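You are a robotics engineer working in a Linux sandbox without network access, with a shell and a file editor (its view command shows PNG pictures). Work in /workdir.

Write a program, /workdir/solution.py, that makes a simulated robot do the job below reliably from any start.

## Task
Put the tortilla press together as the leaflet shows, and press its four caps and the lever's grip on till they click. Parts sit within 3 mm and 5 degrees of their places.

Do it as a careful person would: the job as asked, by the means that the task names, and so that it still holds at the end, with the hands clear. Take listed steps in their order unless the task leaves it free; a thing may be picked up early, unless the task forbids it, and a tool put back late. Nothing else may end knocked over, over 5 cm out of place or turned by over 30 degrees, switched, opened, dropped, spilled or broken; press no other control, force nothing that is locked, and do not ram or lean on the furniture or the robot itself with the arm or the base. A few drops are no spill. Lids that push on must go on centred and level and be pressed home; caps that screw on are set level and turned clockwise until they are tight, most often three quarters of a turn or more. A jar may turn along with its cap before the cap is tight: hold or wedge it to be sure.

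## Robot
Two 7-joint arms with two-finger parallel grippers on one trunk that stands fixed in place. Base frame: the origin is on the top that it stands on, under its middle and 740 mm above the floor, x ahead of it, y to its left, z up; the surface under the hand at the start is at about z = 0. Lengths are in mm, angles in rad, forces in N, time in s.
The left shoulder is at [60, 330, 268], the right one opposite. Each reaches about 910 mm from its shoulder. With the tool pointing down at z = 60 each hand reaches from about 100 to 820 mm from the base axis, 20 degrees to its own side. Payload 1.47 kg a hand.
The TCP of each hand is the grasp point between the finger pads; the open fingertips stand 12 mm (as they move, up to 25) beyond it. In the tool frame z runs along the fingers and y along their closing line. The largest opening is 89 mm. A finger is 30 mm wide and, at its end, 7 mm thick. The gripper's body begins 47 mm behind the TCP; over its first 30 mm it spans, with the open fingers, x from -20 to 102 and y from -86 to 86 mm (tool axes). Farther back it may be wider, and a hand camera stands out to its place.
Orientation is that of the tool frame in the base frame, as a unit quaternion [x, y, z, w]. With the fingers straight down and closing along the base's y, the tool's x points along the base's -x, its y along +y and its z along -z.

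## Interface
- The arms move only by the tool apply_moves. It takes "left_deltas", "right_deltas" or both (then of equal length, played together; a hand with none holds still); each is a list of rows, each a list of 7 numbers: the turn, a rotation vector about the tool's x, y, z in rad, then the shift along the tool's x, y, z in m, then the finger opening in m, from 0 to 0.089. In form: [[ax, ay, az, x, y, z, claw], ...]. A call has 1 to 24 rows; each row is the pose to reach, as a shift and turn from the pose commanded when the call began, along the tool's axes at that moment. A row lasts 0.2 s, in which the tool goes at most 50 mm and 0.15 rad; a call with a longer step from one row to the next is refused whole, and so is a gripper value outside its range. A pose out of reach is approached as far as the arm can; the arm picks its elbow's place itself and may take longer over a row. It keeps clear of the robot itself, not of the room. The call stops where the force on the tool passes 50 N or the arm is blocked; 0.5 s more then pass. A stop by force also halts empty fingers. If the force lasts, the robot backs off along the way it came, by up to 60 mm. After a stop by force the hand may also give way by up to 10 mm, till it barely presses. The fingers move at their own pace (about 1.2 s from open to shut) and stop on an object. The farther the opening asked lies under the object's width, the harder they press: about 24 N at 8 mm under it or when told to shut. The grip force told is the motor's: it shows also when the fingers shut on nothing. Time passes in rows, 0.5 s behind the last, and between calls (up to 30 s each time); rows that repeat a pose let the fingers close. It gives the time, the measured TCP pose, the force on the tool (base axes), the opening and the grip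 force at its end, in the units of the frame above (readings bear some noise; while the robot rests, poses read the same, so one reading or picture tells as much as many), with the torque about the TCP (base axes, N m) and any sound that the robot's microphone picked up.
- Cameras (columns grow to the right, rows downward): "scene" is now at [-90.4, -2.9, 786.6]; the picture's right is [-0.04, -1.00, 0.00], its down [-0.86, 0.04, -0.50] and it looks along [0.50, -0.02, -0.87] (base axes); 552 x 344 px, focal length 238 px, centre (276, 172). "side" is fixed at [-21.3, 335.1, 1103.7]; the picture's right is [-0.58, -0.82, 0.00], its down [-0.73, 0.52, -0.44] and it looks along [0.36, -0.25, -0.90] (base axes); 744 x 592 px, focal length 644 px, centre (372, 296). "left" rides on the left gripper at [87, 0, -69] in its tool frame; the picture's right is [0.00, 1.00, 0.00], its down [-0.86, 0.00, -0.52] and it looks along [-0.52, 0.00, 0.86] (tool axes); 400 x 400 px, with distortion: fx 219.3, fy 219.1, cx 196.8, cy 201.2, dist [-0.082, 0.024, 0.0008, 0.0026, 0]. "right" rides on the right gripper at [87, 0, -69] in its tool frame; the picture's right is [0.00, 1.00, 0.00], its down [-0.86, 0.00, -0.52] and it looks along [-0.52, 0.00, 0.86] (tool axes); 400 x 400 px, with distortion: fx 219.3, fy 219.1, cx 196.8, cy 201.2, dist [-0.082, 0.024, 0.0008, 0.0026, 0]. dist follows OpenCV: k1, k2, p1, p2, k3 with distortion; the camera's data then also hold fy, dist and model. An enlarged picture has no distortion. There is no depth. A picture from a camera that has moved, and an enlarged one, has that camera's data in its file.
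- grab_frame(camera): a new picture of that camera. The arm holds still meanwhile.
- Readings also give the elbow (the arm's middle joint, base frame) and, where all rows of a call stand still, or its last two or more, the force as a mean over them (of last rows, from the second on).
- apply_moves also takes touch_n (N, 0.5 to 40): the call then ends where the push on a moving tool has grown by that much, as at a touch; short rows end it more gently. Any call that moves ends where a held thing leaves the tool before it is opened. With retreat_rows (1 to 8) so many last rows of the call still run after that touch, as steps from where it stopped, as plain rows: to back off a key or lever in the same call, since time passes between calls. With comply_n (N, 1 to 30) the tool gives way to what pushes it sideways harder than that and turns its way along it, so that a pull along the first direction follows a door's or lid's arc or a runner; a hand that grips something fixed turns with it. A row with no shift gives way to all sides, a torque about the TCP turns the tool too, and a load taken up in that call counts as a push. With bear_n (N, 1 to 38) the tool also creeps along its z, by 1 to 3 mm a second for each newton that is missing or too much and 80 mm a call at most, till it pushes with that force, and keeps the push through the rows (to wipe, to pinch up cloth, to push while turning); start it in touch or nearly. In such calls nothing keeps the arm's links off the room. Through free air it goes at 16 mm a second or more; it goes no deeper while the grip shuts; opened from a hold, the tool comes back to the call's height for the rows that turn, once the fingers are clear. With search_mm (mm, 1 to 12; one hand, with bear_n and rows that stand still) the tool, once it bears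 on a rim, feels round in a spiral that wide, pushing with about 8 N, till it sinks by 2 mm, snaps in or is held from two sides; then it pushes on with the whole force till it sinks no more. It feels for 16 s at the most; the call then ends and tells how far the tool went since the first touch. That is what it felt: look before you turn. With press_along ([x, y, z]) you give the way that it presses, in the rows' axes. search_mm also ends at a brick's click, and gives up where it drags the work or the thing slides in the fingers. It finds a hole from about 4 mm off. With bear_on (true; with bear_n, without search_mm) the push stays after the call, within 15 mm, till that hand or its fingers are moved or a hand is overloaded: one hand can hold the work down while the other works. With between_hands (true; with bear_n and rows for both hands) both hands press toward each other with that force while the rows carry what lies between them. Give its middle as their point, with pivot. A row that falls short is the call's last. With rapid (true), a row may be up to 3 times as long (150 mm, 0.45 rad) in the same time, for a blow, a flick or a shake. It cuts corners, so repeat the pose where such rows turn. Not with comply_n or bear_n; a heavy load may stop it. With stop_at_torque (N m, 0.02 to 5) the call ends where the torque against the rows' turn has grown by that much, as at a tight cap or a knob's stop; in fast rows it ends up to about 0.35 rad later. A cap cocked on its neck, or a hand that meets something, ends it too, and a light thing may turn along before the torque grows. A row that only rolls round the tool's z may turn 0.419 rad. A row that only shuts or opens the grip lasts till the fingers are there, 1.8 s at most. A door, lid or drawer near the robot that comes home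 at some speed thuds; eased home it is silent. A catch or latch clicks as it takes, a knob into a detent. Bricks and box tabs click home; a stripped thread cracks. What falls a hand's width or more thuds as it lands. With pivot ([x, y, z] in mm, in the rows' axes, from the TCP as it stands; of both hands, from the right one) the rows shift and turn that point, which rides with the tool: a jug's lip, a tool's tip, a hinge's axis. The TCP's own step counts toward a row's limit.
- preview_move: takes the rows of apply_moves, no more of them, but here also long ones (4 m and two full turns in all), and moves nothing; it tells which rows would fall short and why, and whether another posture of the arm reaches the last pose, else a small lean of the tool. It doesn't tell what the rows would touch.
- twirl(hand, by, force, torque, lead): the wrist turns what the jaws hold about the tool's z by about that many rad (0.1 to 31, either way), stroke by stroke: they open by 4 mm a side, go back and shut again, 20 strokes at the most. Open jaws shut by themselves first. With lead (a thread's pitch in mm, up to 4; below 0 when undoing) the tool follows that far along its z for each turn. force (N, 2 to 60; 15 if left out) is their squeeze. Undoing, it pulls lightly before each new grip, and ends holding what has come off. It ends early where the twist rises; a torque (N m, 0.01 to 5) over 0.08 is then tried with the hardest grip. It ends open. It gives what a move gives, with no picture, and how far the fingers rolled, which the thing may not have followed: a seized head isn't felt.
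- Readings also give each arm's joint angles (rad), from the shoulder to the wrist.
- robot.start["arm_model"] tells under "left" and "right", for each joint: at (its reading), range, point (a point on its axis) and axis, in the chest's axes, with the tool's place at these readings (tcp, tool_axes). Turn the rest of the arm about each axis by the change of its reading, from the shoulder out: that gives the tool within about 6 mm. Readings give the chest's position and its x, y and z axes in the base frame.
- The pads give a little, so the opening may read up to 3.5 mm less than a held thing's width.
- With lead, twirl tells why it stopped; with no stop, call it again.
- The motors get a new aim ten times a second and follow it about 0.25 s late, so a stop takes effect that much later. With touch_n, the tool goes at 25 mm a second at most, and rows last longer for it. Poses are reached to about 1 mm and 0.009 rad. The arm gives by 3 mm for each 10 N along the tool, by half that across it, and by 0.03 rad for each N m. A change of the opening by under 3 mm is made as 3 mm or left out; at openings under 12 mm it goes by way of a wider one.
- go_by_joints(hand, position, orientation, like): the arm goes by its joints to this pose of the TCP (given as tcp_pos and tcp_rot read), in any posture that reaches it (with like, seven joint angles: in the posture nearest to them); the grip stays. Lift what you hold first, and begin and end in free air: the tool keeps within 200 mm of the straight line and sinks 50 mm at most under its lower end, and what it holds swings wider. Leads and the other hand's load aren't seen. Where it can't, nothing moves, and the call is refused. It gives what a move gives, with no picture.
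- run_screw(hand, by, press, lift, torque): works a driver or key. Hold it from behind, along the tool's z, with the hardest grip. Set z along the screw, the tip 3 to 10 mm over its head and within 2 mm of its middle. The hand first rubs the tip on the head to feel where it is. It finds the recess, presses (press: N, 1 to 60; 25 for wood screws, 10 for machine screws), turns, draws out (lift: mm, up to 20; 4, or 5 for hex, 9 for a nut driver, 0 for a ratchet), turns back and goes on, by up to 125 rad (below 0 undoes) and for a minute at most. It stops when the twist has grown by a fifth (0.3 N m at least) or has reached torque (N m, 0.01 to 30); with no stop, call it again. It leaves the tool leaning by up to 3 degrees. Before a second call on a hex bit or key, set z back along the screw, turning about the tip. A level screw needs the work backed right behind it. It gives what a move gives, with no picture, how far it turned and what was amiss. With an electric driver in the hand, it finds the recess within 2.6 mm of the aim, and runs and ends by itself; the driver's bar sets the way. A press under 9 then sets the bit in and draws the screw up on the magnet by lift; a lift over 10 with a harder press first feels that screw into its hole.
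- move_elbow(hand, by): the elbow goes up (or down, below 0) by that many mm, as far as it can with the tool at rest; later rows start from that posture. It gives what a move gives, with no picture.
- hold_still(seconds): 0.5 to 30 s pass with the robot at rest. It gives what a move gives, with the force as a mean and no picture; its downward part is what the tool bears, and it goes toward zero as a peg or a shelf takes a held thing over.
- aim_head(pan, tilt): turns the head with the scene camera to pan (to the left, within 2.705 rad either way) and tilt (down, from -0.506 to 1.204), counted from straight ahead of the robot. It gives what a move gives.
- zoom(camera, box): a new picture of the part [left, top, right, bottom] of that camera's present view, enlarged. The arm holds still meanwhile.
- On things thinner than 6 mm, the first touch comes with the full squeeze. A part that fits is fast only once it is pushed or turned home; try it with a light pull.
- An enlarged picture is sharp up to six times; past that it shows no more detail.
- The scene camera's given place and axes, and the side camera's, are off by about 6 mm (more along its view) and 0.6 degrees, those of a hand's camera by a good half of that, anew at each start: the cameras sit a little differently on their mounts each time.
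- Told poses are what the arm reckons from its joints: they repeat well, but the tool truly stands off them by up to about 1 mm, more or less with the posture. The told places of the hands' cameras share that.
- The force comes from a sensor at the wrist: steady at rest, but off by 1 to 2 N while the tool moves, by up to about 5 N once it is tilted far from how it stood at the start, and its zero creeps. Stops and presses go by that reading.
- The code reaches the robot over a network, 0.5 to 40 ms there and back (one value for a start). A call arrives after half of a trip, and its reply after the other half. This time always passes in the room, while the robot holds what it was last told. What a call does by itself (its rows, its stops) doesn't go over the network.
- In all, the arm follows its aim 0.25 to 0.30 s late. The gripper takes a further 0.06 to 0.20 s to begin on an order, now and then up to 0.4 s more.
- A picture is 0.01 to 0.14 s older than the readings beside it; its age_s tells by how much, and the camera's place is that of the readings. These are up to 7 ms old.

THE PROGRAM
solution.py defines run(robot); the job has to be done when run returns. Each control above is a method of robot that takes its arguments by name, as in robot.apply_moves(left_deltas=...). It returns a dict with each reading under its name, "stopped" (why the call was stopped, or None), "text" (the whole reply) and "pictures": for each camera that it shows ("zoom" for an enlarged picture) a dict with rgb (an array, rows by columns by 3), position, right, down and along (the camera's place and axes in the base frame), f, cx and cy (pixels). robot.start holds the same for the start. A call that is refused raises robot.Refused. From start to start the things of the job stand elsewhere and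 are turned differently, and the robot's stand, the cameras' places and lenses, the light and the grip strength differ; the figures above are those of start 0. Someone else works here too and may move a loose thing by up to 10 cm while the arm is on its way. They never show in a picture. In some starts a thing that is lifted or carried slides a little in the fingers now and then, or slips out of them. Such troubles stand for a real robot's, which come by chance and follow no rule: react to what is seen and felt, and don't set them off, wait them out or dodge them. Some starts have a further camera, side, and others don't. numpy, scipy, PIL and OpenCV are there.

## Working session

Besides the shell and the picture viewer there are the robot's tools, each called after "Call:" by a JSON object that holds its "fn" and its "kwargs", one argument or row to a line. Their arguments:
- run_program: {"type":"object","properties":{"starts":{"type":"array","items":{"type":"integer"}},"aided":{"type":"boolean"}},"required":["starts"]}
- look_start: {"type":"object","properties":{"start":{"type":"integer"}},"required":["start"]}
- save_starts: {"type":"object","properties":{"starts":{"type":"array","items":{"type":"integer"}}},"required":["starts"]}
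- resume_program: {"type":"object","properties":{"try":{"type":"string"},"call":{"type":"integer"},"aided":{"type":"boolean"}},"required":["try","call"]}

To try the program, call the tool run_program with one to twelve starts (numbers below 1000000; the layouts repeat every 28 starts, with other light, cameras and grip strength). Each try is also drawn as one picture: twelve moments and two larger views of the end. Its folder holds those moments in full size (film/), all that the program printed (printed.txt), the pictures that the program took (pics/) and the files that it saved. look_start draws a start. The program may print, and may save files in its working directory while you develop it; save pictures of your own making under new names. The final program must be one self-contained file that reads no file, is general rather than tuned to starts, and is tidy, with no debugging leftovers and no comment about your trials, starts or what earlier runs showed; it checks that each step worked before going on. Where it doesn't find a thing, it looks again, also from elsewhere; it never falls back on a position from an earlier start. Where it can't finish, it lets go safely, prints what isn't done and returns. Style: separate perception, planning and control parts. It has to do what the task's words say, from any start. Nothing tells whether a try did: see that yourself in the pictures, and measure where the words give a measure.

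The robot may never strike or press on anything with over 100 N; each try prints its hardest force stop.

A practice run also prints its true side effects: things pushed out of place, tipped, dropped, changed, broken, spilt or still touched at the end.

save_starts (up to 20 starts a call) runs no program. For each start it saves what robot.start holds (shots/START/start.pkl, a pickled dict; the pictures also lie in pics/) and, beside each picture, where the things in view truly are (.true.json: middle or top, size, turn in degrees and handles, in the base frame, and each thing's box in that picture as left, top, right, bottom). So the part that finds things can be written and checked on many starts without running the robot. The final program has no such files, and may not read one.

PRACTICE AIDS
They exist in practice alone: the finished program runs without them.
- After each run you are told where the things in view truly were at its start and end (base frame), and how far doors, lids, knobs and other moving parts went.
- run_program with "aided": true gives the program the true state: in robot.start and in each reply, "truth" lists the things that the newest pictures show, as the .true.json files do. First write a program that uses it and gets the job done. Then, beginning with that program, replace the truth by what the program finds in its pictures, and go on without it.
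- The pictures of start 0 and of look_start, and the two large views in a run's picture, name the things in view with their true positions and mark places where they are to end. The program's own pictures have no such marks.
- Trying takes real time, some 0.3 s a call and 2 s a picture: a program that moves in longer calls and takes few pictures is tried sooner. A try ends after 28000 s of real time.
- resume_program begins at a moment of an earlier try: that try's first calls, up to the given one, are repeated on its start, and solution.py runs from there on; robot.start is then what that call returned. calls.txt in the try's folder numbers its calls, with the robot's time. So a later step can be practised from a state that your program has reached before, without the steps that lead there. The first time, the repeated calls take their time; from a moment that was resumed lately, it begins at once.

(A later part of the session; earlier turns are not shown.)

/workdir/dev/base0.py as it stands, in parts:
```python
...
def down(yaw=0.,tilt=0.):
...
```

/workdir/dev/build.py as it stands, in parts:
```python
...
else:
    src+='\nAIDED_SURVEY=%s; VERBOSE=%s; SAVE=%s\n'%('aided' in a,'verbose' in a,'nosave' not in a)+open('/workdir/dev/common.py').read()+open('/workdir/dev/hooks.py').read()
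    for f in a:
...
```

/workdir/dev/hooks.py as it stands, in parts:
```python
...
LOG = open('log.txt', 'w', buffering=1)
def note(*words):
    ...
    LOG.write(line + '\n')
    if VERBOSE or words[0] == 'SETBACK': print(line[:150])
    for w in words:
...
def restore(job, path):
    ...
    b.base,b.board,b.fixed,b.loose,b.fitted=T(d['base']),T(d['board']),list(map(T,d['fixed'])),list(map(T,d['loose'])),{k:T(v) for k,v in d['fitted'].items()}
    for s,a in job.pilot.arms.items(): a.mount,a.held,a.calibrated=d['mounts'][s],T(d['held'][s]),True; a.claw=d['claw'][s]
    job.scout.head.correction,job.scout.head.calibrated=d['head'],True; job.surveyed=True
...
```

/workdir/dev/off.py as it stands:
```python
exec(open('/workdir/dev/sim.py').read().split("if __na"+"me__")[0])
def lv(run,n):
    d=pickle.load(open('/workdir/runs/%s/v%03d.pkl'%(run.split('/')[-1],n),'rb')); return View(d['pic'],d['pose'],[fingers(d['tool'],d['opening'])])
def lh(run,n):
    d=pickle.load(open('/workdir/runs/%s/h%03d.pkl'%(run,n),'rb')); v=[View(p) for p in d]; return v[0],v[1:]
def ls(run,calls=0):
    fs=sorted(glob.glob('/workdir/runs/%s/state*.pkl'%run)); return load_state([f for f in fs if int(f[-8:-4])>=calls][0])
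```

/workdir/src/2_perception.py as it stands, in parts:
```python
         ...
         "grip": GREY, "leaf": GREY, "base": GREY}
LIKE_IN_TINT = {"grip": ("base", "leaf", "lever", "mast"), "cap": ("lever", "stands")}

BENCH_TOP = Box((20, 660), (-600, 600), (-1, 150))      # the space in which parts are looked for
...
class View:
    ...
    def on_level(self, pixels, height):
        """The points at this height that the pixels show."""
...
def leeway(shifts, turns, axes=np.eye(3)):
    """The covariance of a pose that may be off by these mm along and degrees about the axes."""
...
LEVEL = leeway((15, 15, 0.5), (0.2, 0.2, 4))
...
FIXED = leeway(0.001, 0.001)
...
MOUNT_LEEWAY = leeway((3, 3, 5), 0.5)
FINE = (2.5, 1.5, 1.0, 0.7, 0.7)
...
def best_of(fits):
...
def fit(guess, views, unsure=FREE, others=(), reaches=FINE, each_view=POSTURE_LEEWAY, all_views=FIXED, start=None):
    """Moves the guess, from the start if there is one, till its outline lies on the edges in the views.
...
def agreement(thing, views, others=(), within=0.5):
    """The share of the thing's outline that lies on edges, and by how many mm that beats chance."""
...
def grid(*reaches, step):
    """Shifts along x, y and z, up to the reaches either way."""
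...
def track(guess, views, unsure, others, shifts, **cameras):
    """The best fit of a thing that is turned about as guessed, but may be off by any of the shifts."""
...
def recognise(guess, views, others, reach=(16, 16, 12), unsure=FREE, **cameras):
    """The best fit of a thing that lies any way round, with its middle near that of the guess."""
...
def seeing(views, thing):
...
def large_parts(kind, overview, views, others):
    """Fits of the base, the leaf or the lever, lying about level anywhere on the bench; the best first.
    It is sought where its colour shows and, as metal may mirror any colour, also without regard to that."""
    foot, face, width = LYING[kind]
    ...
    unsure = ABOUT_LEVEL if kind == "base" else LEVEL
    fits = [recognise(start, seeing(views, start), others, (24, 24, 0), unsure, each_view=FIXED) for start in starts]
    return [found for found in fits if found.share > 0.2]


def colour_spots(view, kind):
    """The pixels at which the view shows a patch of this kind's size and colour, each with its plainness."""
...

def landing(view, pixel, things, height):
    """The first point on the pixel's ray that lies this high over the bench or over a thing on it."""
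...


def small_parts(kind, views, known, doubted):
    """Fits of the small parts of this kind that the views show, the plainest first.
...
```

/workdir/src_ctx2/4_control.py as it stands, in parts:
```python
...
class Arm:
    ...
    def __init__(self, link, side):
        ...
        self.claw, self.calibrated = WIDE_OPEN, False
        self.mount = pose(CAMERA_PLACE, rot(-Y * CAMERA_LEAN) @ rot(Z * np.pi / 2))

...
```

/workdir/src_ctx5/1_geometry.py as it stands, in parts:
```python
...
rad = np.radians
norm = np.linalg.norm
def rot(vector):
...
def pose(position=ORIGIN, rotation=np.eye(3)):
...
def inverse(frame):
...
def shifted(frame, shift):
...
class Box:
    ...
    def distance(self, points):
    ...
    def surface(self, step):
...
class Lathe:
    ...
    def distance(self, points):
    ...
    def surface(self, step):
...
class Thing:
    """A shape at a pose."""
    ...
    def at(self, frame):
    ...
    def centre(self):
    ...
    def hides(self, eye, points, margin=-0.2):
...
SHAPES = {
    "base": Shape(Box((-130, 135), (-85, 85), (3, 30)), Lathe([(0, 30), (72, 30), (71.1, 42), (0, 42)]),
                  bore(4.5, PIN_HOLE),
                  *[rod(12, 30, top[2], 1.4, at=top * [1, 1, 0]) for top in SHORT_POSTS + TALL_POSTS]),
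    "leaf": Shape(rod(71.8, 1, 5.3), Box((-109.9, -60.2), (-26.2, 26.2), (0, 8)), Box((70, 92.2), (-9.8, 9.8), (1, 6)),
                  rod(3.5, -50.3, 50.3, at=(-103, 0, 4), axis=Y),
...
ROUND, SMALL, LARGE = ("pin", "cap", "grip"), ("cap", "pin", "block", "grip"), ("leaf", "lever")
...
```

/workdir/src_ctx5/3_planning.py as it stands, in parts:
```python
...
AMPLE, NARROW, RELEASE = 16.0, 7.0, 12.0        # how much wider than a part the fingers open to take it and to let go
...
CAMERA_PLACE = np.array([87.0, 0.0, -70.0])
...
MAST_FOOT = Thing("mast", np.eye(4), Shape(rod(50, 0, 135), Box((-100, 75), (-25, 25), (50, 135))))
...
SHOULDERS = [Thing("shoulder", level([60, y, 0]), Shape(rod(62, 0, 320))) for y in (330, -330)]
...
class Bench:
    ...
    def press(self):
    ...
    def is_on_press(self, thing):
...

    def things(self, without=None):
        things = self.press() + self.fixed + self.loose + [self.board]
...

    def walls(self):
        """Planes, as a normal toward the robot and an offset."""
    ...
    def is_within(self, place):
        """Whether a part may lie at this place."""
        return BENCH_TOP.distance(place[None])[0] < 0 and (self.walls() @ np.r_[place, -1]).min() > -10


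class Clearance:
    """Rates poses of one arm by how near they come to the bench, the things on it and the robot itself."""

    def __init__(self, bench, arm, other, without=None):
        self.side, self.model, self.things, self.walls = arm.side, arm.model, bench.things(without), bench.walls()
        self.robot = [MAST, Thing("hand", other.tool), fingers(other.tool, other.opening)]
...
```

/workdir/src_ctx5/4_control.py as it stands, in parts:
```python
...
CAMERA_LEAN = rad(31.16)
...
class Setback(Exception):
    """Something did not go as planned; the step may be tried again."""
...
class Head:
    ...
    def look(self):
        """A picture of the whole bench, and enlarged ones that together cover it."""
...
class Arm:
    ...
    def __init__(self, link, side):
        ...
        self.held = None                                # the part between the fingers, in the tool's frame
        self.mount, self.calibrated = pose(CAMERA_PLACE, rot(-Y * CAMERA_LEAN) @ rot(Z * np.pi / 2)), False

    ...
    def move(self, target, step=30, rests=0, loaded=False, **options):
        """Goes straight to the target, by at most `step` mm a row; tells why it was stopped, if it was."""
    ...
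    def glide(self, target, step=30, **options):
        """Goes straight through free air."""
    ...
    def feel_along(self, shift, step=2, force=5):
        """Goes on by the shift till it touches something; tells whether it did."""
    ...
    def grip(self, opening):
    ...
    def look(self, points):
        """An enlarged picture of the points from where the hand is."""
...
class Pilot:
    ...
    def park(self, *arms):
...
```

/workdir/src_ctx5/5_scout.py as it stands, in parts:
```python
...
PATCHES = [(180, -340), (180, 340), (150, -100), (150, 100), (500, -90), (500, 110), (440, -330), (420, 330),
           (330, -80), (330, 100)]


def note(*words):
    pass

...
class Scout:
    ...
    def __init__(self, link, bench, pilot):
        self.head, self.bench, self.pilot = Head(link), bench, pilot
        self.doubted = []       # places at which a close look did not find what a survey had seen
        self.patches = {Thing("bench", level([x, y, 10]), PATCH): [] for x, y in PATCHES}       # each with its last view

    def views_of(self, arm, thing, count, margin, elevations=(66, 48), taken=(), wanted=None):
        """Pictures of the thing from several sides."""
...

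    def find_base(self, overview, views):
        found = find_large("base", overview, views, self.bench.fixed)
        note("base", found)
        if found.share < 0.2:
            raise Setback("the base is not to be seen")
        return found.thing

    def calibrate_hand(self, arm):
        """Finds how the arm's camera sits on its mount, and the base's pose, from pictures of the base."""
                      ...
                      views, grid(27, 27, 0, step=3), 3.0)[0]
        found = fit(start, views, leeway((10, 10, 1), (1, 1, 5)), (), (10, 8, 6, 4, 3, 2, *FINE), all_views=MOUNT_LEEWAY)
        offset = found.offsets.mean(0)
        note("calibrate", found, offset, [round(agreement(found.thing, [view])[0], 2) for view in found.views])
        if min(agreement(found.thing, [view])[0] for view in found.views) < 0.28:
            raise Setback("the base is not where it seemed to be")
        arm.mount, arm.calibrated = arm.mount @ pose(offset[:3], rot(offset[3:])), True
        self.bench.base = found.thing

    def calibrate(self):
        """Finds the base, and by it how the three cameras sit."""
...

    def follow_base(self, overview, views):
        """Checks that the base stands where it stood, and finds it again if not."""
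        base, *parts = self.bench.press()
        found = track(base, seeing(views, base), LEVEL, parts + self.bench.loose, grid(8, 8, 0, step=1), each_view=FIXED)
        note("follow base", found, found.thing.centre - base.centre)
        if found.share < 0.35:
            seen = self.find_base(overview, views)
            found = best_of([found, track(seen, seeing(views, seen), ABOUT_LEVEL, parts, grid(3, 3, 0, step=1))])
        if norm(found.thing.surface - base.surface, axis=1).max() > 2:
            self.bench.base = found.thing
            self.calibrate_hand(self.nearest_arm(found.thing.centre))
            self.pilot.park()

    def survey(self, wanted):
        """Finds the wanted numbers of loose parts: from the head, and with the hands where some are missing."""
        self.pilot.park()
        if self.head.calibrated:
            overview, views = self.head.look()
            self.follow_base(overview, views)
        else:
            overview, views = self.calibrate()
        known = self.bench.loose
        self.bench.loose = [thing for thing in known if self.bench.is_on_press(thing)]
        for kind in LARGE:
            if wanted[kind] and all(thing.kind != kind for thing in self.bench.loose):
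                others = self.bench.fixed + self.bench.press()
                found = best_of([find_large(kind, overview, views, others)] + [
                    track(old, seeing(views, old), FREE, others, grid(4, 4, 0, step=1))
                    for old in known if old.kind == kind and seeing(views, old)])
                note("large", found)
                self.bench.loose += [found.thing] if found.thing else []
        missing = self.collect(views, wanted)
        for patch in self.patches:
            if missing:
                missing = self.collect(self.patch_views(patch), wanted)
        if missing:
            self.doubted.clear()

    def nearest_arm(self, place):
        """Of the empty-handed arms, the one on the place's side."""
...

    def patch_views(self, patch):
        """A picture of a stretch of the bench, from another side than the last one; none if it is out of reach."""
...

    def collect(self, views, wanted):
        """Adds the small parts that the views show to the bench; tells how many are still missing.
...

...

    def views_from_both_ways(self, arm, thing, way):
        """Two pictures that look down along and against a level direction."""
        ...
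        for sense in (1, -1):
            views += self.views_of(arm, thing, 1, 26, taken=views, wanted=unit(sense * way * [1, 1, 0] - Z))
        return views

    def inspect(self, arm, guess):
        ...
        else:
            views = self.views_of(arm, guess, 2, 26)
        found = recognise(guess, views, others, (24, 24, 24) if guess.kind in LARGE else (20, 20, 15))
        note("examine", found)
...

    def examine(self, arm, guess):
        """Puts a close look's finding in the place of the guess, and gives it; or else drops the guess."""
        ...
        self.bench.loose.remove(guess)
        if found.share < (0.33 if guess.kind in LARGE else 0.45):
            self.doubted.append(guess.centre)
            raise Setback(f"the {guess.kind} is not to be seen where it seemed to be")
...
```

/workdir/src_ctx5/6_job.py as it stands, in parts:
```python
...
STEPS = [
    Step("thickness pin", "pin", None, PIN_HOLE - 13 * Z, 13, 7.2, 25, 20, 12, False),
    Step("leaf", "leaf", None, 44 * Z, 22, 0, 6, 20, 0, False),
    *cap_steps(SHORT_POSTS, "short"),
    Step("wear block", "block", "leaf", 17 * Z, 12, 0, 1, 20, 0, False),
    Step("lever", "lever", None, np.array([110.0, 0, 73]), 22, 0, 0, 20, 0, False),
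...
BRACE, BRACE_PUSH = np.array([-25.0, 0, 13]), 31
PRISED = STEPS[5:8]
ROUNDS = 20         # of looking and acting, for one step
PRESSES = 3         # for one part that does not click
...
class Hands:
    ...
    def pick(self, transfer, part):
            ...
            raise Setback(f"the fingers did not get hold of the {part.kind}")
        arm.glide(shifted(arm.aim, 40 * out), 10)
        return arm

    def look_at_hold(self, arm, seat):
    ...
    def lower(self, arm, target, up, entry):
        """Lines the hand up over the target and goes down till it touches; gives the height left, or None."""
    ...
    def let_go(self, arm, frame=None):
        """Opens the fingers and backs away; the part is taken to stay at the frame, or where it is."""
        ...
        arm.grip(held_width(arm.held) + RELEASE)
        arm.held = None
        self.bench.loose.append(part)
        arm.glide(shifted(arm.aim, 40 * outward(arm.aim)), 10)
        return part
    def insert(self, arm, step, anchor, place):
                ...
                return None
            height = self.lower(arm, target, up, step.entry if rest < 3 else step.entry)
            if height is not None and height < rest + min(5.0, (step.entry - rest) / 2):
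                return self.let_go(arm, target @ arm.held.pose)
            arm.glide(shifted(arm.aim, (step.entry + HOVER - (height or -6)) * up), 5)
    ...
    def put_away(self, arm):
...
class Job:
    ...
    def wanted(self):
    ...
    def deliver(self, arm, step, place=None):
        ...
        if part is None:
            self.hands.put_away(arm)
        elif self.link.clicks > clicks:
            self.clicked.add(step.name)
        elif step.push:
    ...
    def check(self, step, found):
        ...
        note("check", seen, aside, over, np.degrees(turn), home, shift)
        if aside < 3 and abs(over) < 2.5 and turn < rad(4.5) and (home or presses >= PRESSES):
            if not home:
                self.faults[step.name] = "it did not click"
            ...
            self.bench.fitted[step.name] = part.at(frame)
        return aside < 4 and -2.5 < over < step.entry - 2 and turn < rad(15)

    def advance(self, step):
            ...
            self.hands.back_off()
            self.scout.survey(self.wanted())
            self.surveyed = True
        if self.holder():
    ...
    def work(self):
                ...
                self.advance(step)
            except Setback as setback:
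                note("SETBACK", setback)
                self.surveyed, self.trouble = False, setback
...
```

```bash
cd /workdir && grep -n "lowered" runs/02[12]_*/log.txt | awk -F: '{f=$1; if(c[f]++<2) print}' | cut -c6-120; grep -n -B3 -A2 " ! " runs/022_start70/log.txt | head -12 | cut -c1-170
```

```text
021_start0/log.txt:23:t136 c89 v17 lowered True 0.31 [ 0.  -0.4  0.4]
021_start0/log.txt:31:t182 c120 v21 lowered True 2.88 [ 0.1 -0.1  1.2]
021_start1/log.txt:25:t139 c95 v18 lowered True 3.53 [-0.1 -1.7  0.7]
021_start1/log.txt:26:t140 c96 v18 lowered True 3.43 [-0.8 -2.   1.9]
022_start65/log.txt:26:t150 c99 v20 lowered True 3.69 [-0.2 -0.2  0.5]
022_start65/log.txt:27:t151 c100 v20 lowered True 3.59 [-0.6  0.   0.7]
022_start68/log.txt:26:t178 c99 v20 lowered True 5.45 [-2.3 -0.6  3.7]
022_start68/log.txt:52:t318 c170 v31 lowered True 0.33 [-0.3 -0.3  0.4]
022_start70/log.txt:26:t144 c98 v20 lowered True 4.31 [-0.3 -0.1 -0.1]
022_start70/log.txt:27:t145 c99 v20 lowered True 4.21 [-0.5 -0.7  0.6]
022_start73/log.txt:24:t156 c97 v20 lowered True -1.01 [0.3 0.1 0.8]
022_start73/log.txt:32:t228 c128 v24 lowered True -0.96 [-0.8  0.  -0.1]
022_start75/log.txt:25:t149 c95 v20 lowered True 0.37 [ 0.   0.6 -0.1]
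022_start75/log.txt:33:t194 c126 v24 lowered True 4.55 [-0.4 -0.1  0.3]
022_start78/log.txt:25:t160 c105 v20 lowered True 1.11 [-0.3 -0.3  0.2]
022_start78/log.txt:33:t202 c135 v24 lowered True 2.34 [ 0.3 -0.3  0.4]
25-t140 c96 v20 anchor [base c[422.4  46.6  63.2] yaw 168.6 tilt 0.1@-168 sh 0.81 sc 162] [-0.3 -0.1  0. ]
26-t144 c98 v20 lowered True 4.31 [-0.3 -0.1 -0.1]
27-t145 c99 v20 lowered True 4.21 [-0.5 -0.7  0.6]
28:t146 c100 v20   ! apply_moves stopped in row 1 (right hand): the force on the tool passed its limit at 50 N (the readings are from after the {}
29-t154 c105 v20 touch True -1.03
30-t154 c105 v20 bear [0.2 0.1 0.3] 80.60
--
67-t283 c195 v32 bear [-4.9  5.1 22.2] 107.80
68-t285 c196 v32 bear [-4.4  4.2 24.2] 107.70
69-t286 c197 v32 bear [-4.8  3.5 25.4] 107.60
70:t287 c198 v32   ! apply_moves None {'heard': 'snap'}
71-t287 c198 v32 bear [-3.5  3.6 27.9] 107.00
```

```bash
cd /workdir && python - <<'EOF'
def sub(p, old, new, count=1):
    s=open(p).read(); assert old in s, (p, old[:60]); open(p,'w').write(s.replace(old,new,count))
def between(p, a, b, new):
    s=open(p).read(); i=s.index(a); j=s.index(b,i) if b else len(s); open(p,'w').write(s[:i]+new+s[j:])
P='src/2_perception.py'
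sub(P,'LIKE_IN_TINT = {"grip": ("base", "leaf", "lever", "mast"), "cap": ("lever", "stands")}',
      'LIKE_IN_TINT = {"grip": ("base", "leaf", "lever", "mast", "stands"), "cap": ("lever", "stands")}')
sub(P,'''lying about level anywhere on the bench; the best first.
    It is sought where its colour shows and, as metal may mirror any colour, also without regard to that."""''',
'''lying about level anywhere on the bench: first where its colour
    shows and then, as metal may mirror any colour, without regard to that."""''')
sub(P,'''    fits = [recognise(start, seeing(views, start), others, (24, 24, 0), unsure, each_view=FIXED) for start in starts]
    return [found for found in fits if found.share > 0.2]
''','''    for start in starts:
        seen = recognise(start, seeing(views, start), others, (24, 24, 0), unsure, each_view=FIXED)
        note("large", seen)
        if seen.share > 0.2:
            yield seen
''')
between(P,'def landing(','def small_parts','''def first_landed(points, things, height):
    """The first of the points that lies less than this high over one of the things, or else the last."""
    landed = np.any([thing.distance(points - height * Z) < 0 for thing in things], axis=0)
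    return points[landed.argmax() if landed.any() else -1]


''')
between(P,'def small_parts',None,'''def small_parts(kind, views, known, doubted, anywhere=False):
    """Fits of the small parts of this kind that the views show, the plainest first. known() gives the things found
    so far, and doubted(place) tells where not to look; things of like colour are passed over, unless `anywhere`."""
    shape, spots = SHAPES[kind], []
    height, passed = (shape.high[2] - shape.low[2]) / 2, () if anywhere else LIKE_IN_TINT.get(kind, ())
    for view in views:
        for plainness, pixel in colour_spots(view, kind):
            ray = np.array([view.on_level(pixel, height + under) for under in range(110, -1, -1)])
            spots.append((plainness, view, pixel, first_landed(ray, known(), height)))
    for _, view, pixel, place in sorted(spots, key=lambda spot: -spot[0]):
        alike = [thing for thing in known() if thing.kind in (kind, "leaflet", *passed)]
        behind = view.on_level([pixel], 0)
        if doubted(place) or any(thing.hides(view.eye, behind, 3)[0] for thing in alike + view.screens):
            continue
        guess, reach = Thing(kind, pose(place - shape.centre)), np.array([0.7, 0.7, 0]) * shape.radius
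        seen = recognise(guess, [view], known(), reach, leeway((10, 10, 1), 20))
        note("spot", seen)
        apart = all(norm(seen.thing.centre - thing.centre) > 22 for thing in alike)
        if apart and seen.share > (0.45 if kind == "grip" else 0.25):
            yield seen
''')
L='src/3_planning.py'
sub(L,'''    def things(self, without=None):''','''    def move_base(self, base):
        """Takes the base to stand at a new pose, with all that lies on it."""
        change = base.pose @ inverse(self.base.pose)
        self.loose = [thing.at(change @ thing.pose) if self.is_on_press(thing) else thing for thing in self.loose]
        self.base = base

    def fallen(self, part):
        """The part where it would land if it fell straight down."""
        height = part.centre[2] - part.surface[:, 2].min()
        path = part.centre - np.outer(np.arange(max(1.0, part.centre[2] - height)), Z)
        return part.at(shifted(part.pose, first_landed(path, self.things(), height) - part.centre))

    def things(self, without=None):''')
sub(L,'''.min() > -10


class Clearance''','''.min() > -10

    def is_sunk(self, thing):
        """Whether the thing reaches into the bench or the board, as no real one does."""
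        return min(thing.surface[:, 2].min(), self.board.distance(thing.surface).min()) < -4.5


class Clearance''')
S='src/5_scout.py'
sub(S,'''           (330, -80), (330, 100)]
''','''           (330, -80), (330, 100)]
# The shares of its outline that show a part beyond doubt: from afar (only a telling colour does), and from close by.
PLAIN = {"cap": 0.65, "pin": 0.65, "block": 0.65}
BORNE_OUT = {"cap": 0.5, "pin": 0.5, "block": 0.42, "grip": 0.55, "leaf": 0.33, "lever": 0.33}
''')
sub(S,'''        self.doubted = []       # places at which a close look did not find what a survey had seen
''','''        self.wanted, self.earlier = {}, []      # in a survey: how many parts to find, and those known before it
        self.doubted = []                       # places at which a close look did not find what seemed to be there
''')
between(S,'    def find_base(','    def calibrate_hand','''    def find_base(self, overview, views):
        found = best_of(large_parts("base", overview, views, self.bench.fixed))
        if not found.thing:
            raise Setback("the base is not to be seen")
        return found.thing

''')
sub(S,'''        found = fit(start, views, leeway((10, 10, 1), (1, 1, 5)), (), (10, 8, 6, 4, 3, 2, *FINE), all_views=MOUNT_LEEWAY)
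        offset = found.offsets.mean(0)
        note("calibrate", found, offset, [round(agreement(found.thing, [view])[0], 2) for view in found.views])
        if min(agreement(found.thing, [view])[0] for view in found.views) < 0.28:
            raise Setback("the base is not where it seemed to be")
        arm.mount, arm.calibrated = arm.mount @ pose(offset[:3], rot(offset[3:])), True
        self.bench.base = found.thing
''','''        parts = [part.at(start.pose @ part.pose) for part in self.bench.fitted.values()]
        found = fit(start, views, leeway((10, 10, 1), (1, 1, 5)), parts, (10, 8, 6, 4, 3, 2, *FINE),
                    all_views=MOUNT_LEEWAY)
        offset, shares = found.offsets.mean(0), [agreement(found.thing, [view], parts)[0] for view in found.views]
        note("calibrate", found, offset, np.round(shares, 2).tolist())
        if np.median(shares) < 0.3:
            raise Setback("the base is not where it seemed to be")
        arm.mount = arm.mount @ pose(offset[:3], rot(offset[3:]))
        self.bench.move_base(found.thing)
''')
between(S,'    def follow_base(','    def nearest_arm','''    def follow_base(self, overview, views):
        """Checks that the base stands where it stood, and finds it again if not."""
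        base, *parts = self.bench.press()
        others = parts + self.bench.loose
        found = track(base, seeing(views, base), LEVEL, others, grid(8, 8, 0, step=1), each_view=FIXED)
        note("follow base", found, found.thing.centre - base.centre)
        if found.share < 0.5:
            found = best_of([found, *large_parts("base", overview, views, self.bench.fixed)])
        if norm(found.thing.surface - base.surface, axis=1).max() > 2:
            self.bench.move_base(found.thing)
            self.calibrate_hand(self.nearest_arm(found.thing.centre))
            self.pilot.park()

    def survey(self, wanted, hints):
        """Finds the wanted numbers of loose parts from the head. For missing ones the hands look where they were
        last, where the hints lie, and then all over the bench."""
        self.pilot.park()
        if self.head.calibrated:
            overview, views = self.head.look()
            self.follow_base(overview, views)
        else:
            overview, views = self.calibrate()
        self.wanted, self.earlier = wanted, self.bench.loose
        self.bench.loose = [thing for thing in self.earlier if self.bench.is_on_press(thing)]
        for kind in LARGE:
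            self.collect(kind, large_parts(kind, overview, views, self.bench.fixed + self.bench.press()))
        self.collect_small(views)
        for guess in self.earlier + hints:
            if self.lacks(guess.kind) and not self.known_at(guess, self.bench.loose, 22):
                self.confirm(guess)
        for anywhere, patch in itertools.product((False, True), self.patches):
            if any(map(self.lacks, SMALL)):
                self.collect_small(self.patch_views(patch), anywhere)
        if any(map(self.lacks, wanted)):
            self.doubted.clear()

''')
between(S,'    def collect(self','    def views_from_both_ways','''    def lacks(self, kind):
        return self.wanted[kind] > sum(thing.kind == kind for thing in self.bench.loose)

    @staticmethod
    def known_at(guess, things, within):
        """The thing of the guess's kind that lies about at its place, if there is one."""
        return next((old for old in things if old.kind == guess.kind and norm(old.centre - guess.centre) < within), None)

    def collect(self, kind, finds):
        """Takes the finds onto the bench while parts of their kind are lacking; doubtful ones after a close look."""
        while self.lacks(kind) and (found := next(finds, None)):
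            if old := self.known_at(found.thing, self.earlier, 4):
                self.bench.loose.append(old)
            elif found.share > PLAIN.get(kind, 1):
                self.bench.loose.append(found.thing)
            else:
                self.confirm(found.thing)

    def collect_small(self, views, anywhere=False):
        def known():
            return self.bench.things() + [MAST_FOOT]

        for kind in SMALL:
            self.collect(kind, small_parts(kind, views, known, self.is_doubted, anywhere))

    def confirm(self, guess):
        """Takes the guess onto the bench if a close look bears it out."""
        self.bench.loose.append(guess)
        with contextlib.suppress(Setback):
            self.examine(self.nearest_arm(guess.centre), guess)

''')
sub(S,'views += self.views_of(arm, thing, 1, 26, taken','views += self.views_of(arm, thing, 1, 32, taken')
sub(S,'views = self.views_of(arm, guess, 2, 26)','views = self.views_of(arm, guess, 2, 32)')
sub(S,'(24, 24, 24) if guess.kind in LARGE else (20, 20, 15))','(24, 24, 24) if guess.kind in LARGE else (28, 28, 15))')
sub(S,'''        if found.share < (0.33 if guess.kind in LARGE else 0.45):
''','''        if (found.share < BORNE_OUT[guess.kind] or self.bench.is_sunk(found.thing)
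                or self.known_at(found.thing, self.bench.loose + self.bench.press(), 10)):
''')
C='src/4_control.py'
sub(C,"        self.mount, self.calibrated = pose(CAMERA_PLACE, rot(-Y * CAMERA_LEAN) @ rot(Z * np.pi / 2)), False",
      "        self.mount = pose(CAMERA_PLACE, rot(-Y * CAMERA_LEAN) @ rot(Z * np.pi / 2))")
J='src/6_job.py'
sub(J,'PRISED = STEPS[5:8]','PRISED = STEPS[5:]')
sub(J,'''        arm.glide(shifted(arm.aim, 40 * out), 10)
        return arm
''','''        if self.bench.is_on_press(part) and arm.feel_along(8 * out, 2, 12):
            self.barred.append((arm.side, transfer.pick))
            self.let_go(arm)
            raise Setback(f"the {part.kind} is stuck")
        arm.glide(shifted(arm.aim, 40 * out), 10)
        return arm
''')
sub(J,'''            height = self.lower(arm, target, up, step.entry if rest < 3 else step.entry)
            if height is not None and height < rest + min(5.0, (step.entry - rest) / 2):
                return''','''            height = self.lower(arm, target, up, step.entry)
            if height is not None and height < rest + min(5.0, (step.entry - rest) / 2):
                if rest > 0:        # the fingertips rest on the press, and need room to open
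                    arm.move(shifted(arm.aim, (min(0.0, height - (arm.aim - target)[:3, 3] @ up) + 2) * up))
                return''')
sub(J,'''                arm.held = None
                arm.grip(arm.opening + RELEASE)
''','''                self.bench.loose.append(self.bench.fallen(arm.held.at(arm.tool @ arm.held.pose)))
                arm.held = None
                arm.grip(arm.opening + RELEASE)
''')
sub(J,'''            self.hands.put_away(arm)
        elif''','''            self.hands.put_away(arm)
            self.surveyed = False
        elif''')
sub(J,'''        if aside < 3 and abs(over) < 2.5 and turn < rad(4.5) and (home or presses >= PRESSES):
''','''        sits = aside < 3 and -5 < over < 2.5 and turn < rad(8 if step.kind == "block" else 4.5)
        if step.name in self.clicked or (sits and (home or presses >= PRESSES)):
''')
sub(J,'return aside < 4 and -2.5 < over','return aside < 4 and -5 < over')
sub(J,'''            self.scout.survey(self.wanted())
''','''            hints = [Thing(step.kind, self.seat(step))] if self.scout.head.calibrated else []
            self.scout.survey(self.wanted(), hints)
''')
sub(J,'            except Setback as setback:\n                note("SETBACK", setback)','            except Exception as setback:\n                note("SETBACK", setback)')
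H='dev/hooks.py'
sub(H,"a.mount,a.held,a.calibrated=d['mounts'][s],T(d['held'][s]),True;","a.mount,a.held=d['mounts'][s],T(d['held'][s]);")
sub(H,"    if VERBOSE or words[0] == 'SETBACK'","    if words[0] == 'SETBACK' and not isinstance(words[1], Setback): LOG.write(traceback.format_exc()); print('BUG', traceback.format_exc()[-300:])\n    if VERBOSE or words[0] == 'SETBACK'")
EOF
grep -n "calibrated" dev/sim.py; sed -n '/def insert/,/def set_down/p' src/6_job.py | tail -12
```

```text
            rest = max(0.0, seat[2, 3] + step.floor - fingers(target, arm.opening).surface[:, 2].min())
            if rest > step.entry - 4 or not arm.is_at(target, 100, 0.3):
                return None
            height = self.lower(arm, target, up, step.entry)
            if height is not None and height < rest + min(5.0, (step.entry - rest) / 2):
                if rest > 0:        # the fingertips rest on the press, and need room to open
                    arm.move(shifted(arm.aim, (min(0.0, height - (arm.aim - target)[:3, 3] @ up) + 2) * up))
                return self.let_go(arm, target @ arm.held.pose)
            arm.glide(shifted(arm.aim, (step.entry + HOVER - (height or -6)) * up), 5)
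        return None

    def set_down(self, arm, place):
```

```bash
cd /workdir && python - <<'EOF'
def sub(p, old, new, count=1):
    s=open(p).read(); assert old in s, (p, old[:60]); open(p,'w').write(s.replace(old,new,count))
sub('src/6_job.py','arm.move(shifted(arm.aim, (min(0.0, height - (arm.aim - target)[:3, 3] @ up) + 2) * up))','arm.move(shifted(arm.aim, 1.5 * up))')
sub('src/5_scout.py','if np.median(shares) < 0.3:','if min(shares) < 0.28:')
EOF
grep -h "calibrate" runs/02[0-2]_*/log.txt | sed 's/.* sh \([0-9.]*\) .*\]\[.*\] \(.*\)/\1 \2/; s/np.float64//g; s/[()]//g' | cut -c1-60 | paste - - | head -14; grep -h "follow base" runs/02[0-2]_*/log.txt | sed 's/.* sh \([0-9.]*\) .*/\1/' | sort | uniq -c | awk '{printf "%s×%s ", $2,$1}'; grep -c SETBACK runs/022_*/log.txt; grep SETBACK runs/022_start75/log.txt | cut -c1-100 | head -30
```

```text
0.60 [0.56, 0.57, 0.57, 0.6, 0.65, 0.63]	0.51 [0.46, 0.46, 0.49, 0.52, 0.54, 0.56]
0.58 [0.62, 0.6, 0.52, 0.52, 0.58, 0.64]	0.58 [0.6, 0.5, 0.62, 0.61, 0.55, 0.65]
0.62 [0.6, 0.57, 0.57, 0.63, 0.69, 0.65]	0.49 [0.45, 0.49, 0.52, 0.48, 0.49, 0.54]
0.62 [0.65, 0.53, 0.58, 0.59, 0.69, 0.68]	0.58 [0.54, 0.52, 0.59, 0.57, 0.62, 0.63]
0.65 [0.66, 0.6, 0.58, 0.61, 0.71, 0.7]	0.65 [0.61, 0.54, 0.67, 0.65, 0.7, 0.72]
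0.36 [0.34, 0.28, 0.35, 0.31, 0.47, 0.46]	0.62 [0.54, 0.6, 0.56, 0.64, 0.7, 0.68]
0.64 [0.62, 0.54, 0.65, 0.65, 0.68, 0.68]	0.39 [0.36, 0.31, 0.36, 0.37, 0.5, 0.46]
0.62 [0.6, 0.58, 0.56, 0.63, 0.7, 0.66]	0.57 [0.52, 0.53, 0.54, 0.57, 0.63, 0.63]
0.57 [0.61, 0.49, 0.54, 0.53, 0.64, 0.62]	0.56 [0.56, 0.53, 0.56, 0.52, 0.66, 0.56]
0.62 [0.61, 0.55, 0.57, 0.65, 0.63, 0.69]	0.54 [0.53, 0.48, 0.57, 0.56, 0.53, 0.58]
0.59 [0.57, 0.58, 0.54, 0.61, 0.63, 0.63]	0.60 [0.51, 0.56, 0.59, 0.61, 0.66, 0.66]
0.32×1 0.36×1 0.52×1 0.53×6 0.54×2 0.57×1 0.58×18 0.59×1 0.60×3 0.61×2 0.62×2 0.63×2 0.65×15 0.66×6 0.68×1 0.69×10 0.70×9 runs/022_start65/log.txt:19
runs/022_start68/log.txt:12
runs/022_start70/log.txt:2
runs/022_start73/log.txt:20
runs/022_start75/log.txt:9
runs/022_start78/log.txt:0
t736 c539 v80 SETBACK the right arm did not get through (stopped in row 5 (right hand): the held thi
t1076 c793 v119 SETBACK the right arm was stopped on its way (stopped (right hand): the held thing l
t1220 c906 v136 SETBACK the right arm was stopped on its way (stopped (right hand): the held thing l
t1273 c949 v143 SETBACK the right arm did not get through (stopped in row 1 (right hand): the held t
t1326 c992 v150 SETBACK the right arm did not get through (stopped in row 4 (right hand): the held t
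t1439 c1084 v164 SETBACK the right arm did not get through (stopped in row 6 (right hand): the force
t1481 c1116 v168 SETBACK the cap has slipped out
t1534 c1158 v175 SETBACK the right arm did not get through (stopped in row 4 (right hand): the held 
t2215 c1689 v252 SETBACK the right arm did not get through (stopped in row 5 (right hand): the held 
```

```bash
cd /workdir && for r in runs/02[12]_*; do echo -n "$r cal "; grep -h "calibrate" $r/log.txt | head -2 | sed 's/.* sh \([0-9.]*\) .*/\1/' | tr '\n' ' '; for k in cap pin block leaf lever; do echo -n "| $k "; grep -h " examine \[$k" $r/log.txt | head -9 | sed 's/.* sh \([0-9.]*\) .*/\1/' | sort | sed -n '1p;$p' | tr '\n' ' '; done; for k in anchor hold "before pick"; do echo -n "| $k "; grep -h " $k \[" $r/log.txt | sed 's/.* sh \([0-9.]*\) .*/\1/' | sort | sed -n '1p' | tr '\n' ' '; done; echo; done; grep -n -A12 "t1439" runs/022_start75/log.txt | head -3 | cut -c1-200;  grep -B8 "t1439 c1084 v164 SETB" runs/022_start75/log.txt | cut -c1-200
```

```text
runs/021_start0 cal 0.62 0.49 | cap 0.88 0.97 | pin 0.87 0.91 | block 0.73 0.89 | leaf 0.53 0.58 | lever 0.49 0.64 | anchor 0.51 | hold 0.57 | before pick 0.60 
runs/021_start1 cal 0.62 0.58 | cap 0.66 0.97 | pin 0.85 0.87 | block 0.81 0.84 | leaf 0.58 0.61 | lever 0.63 0.68 | anchor 0.56 | hold 0.54 | before pick 0.58 
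runs/022_start65 cal 0.65 0.65 | cap 0.94 0.98 | pin 0.89 0.95 | block 0.84 0.88 | leaf 0.59 0.61 | lever 0.58 0.69 | anchor 0.74 | hold 0.63 | before pick 0.70 
runs/022_start68 cal 0.62 0.64 | cap 0.38 0.99 | pin 0.81 0.95 | block 0.73 0.87 | leaf 0.60 0.60 | lever 0.59 0.69 | anchor 0.60 | hold 0.63 | before pick 0.08 
runs/022_start70 cal 0.62 0.57 | cap 0.94 0.98 | pin 0.90 0.94 | block 0.85 0.86 | leaf 0.59 0.61 | lever 0.00 0.72 | anchor 0.57 | hold 0.66 | before pick 0.13 
runs/022_start73 cal 0.57 0.56 | cap | pin 0.84 0.93 | block | leaf 0.11 0.15 | lever | anchor 0.81 | hold 0.82 | before pick 0.81 
runs/022_start75 cal 0.62 0.54 | cap 0.95 0.98 | pin 0.83 0.86 | block 0.75 0.81 | leaf 0.56 0.58 | lever 0.62 0.74 | anchor 0.43 | hold 0.55 | before pick 0.60 
runs/022_start78 cal 0.59 0.60 | cap 0.92 0.99 | pin 0.91 0.96 | block 0.54 0.83 | leaf 0.59 0.61 | lever 0.67 0.75 | anchor 0.59 | hold 0.60 | before pick 0.61 
404:t1439 c1084 v164 SETBACK the right arm did not get through (stopped in row 6 (right hand): the force on the tool changed by as much as 
405:t1439 c1084 v164 STEP cap 1 on the tall posts
406-t1445 c1095 v164 follow base [base c[372.5 -20.1  63. ] yaw -89.9 tilt 0.1@-12 sh 0.53 sc 495] [0.5 0.1 0.1]
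t1414 c1066 v162 anchor [base c[372.1 -20.5  62.9] yaw -89.8 tilt 0.0@-11 sh 0.70 sc 133] [ 0.1 -0.3 -0. ]
t1418 c1069 v162 lowered True 11.01 [-0.5  1.3 -0.1]
t1419 c1070 v162 lowered True 11.02 [-1.   0.8 -0.1]
t1422 c1073 v163 hold [cap c[ 404.8 -128.   131.2] yaw -89.4 tilt 0.4@102 sh 0.94 sc 55] [ 0.  -0.  -0.1][ 0.  -0.5  0. ]
t1422 c1073 v163 anchor [base c[372.1 -20.8  62.9] yaw -89.8 tilt 0.0@-11 sh 0.69 sc 112] [ 0.1 -0.6 -0. ]
t1424 c1075 v163 lowered True 10.81 [-0.9  0.9  0. ]
t1426 c1076 v163 lowered True 10.81 [-0.5  1.3 -0.2]
t1437 c1083 v164 hold [cap c[ 372.6 -267.5   48.8] yaw 90.2 tilt 0.2@118 sh 0.85 sc 46] [-0.2 -0.   0.3][-0.   0.1 -0. ]
t1439 c1084 v164 SETBACK the right arm did not get through (stopped in row 6 (right hand): the force on the tool changed by as much as 
```

```bash
cd /workdir && export OMP_NUM_THREADS=1 OPENBLAS_NUM_THREADS=1; python dev/build.py && python -m pyflakes solution.py 2>/dev/null | head; python -c "
import ast;ast.parse(open('/workdir/solution.py').read())"; timeout 300 python dev/s7.py LS 022_start73 022_start75 022_start65; cat dev/build.py | head -50
```

```text
2175 lines
start73 leaf 1mm/0.49 | lever 1mm/0.41 | cap 0.72 0.76 0.82 | pin 0.55 | block 0.85 | grip 0.60 (0.63@89,-289) (0.66@82,282) 16s
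start75 leaf 1mm/0.46 | lever 1mm/0.37 53mm/0.23 | cap 0.73 0.78 0.72 0.85 | pin 0.60 | block 0.78 | grip (0.51@472,-323) (0.84@82,-287) (0.80@76,282) 17s
start65 leaf 2mm/0.51 | lever 2mm/0.78 763mm/0.28 | cap 0.81 0.79 0.63 0.82 | pin 0.69 | block 0.87 | grip 0.73 (0.52@175,308) (0.86@81,-287) 14s
import glob,sys
src='\n\n\n'.join(open(f).read().strip('\n') for f in sorted(glob.glob('/workdir/src/[0-9]*.py')))+'\n'
a=sys.argv[1:]
if a and a[0]=='final':
    import re,ast
    tree=ast.parse(src); drop=set()
    for n in ast.walk(tree):
        if isinstance(n,ast.Expr) and isinstance(n.value,ast.Call) and getattr(n.value.func,'id','')=='note': drop|=set(range(n.lineno,n.end_lineno+1))
        if isinstance(n,ast.FunctionDef) and n.name=='note': drop|=set(range(n.lineno,n.end_lineno+3))
    src=''.join(l for i,l in enumerate(src.splitlines(True),1) if i not in drop)
else:
    src+='\nAIDED_SURVEY=%s; VERBOSE=%s; SAVE=%s\n'%('aided' in a,'verbose' in a,'nosave' not in a)+open('/workdir/dev/common.py').read()+open('/workdir/dev/hooks.py').read()
    for f in a:
        if f.endswith('.py'): src+='\n'+open(f).read()
compile(src,'solution.py','exec')
open('/workdir/solution.py','w').write(src); print(len(src.splitlines()),'lines')
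```

```bash
cd /workdir && python - <<'EOF'
def sub(p, old, new, count=1):
    s=open(p).read(); assert old in s, (p, old[:60]); open(p,'w').write(s.replace(old,new,count))
sub('src/3_planning.py','''        return BENCH_TOP.distance(place[None])[0] < 0 and (self.walls() @ np.r_[place, -1]).min() > -10
''','''        return (BENCH_TOP.distance(place[None])[0] < 0 < min(own.distance(place[None])[0] for own in SHOULDERS)
                and (self.walls() @ np.r_[place, -1]).min() > -10)
''')
EOF
python dev/build.py
```

```text
2176 lines
```

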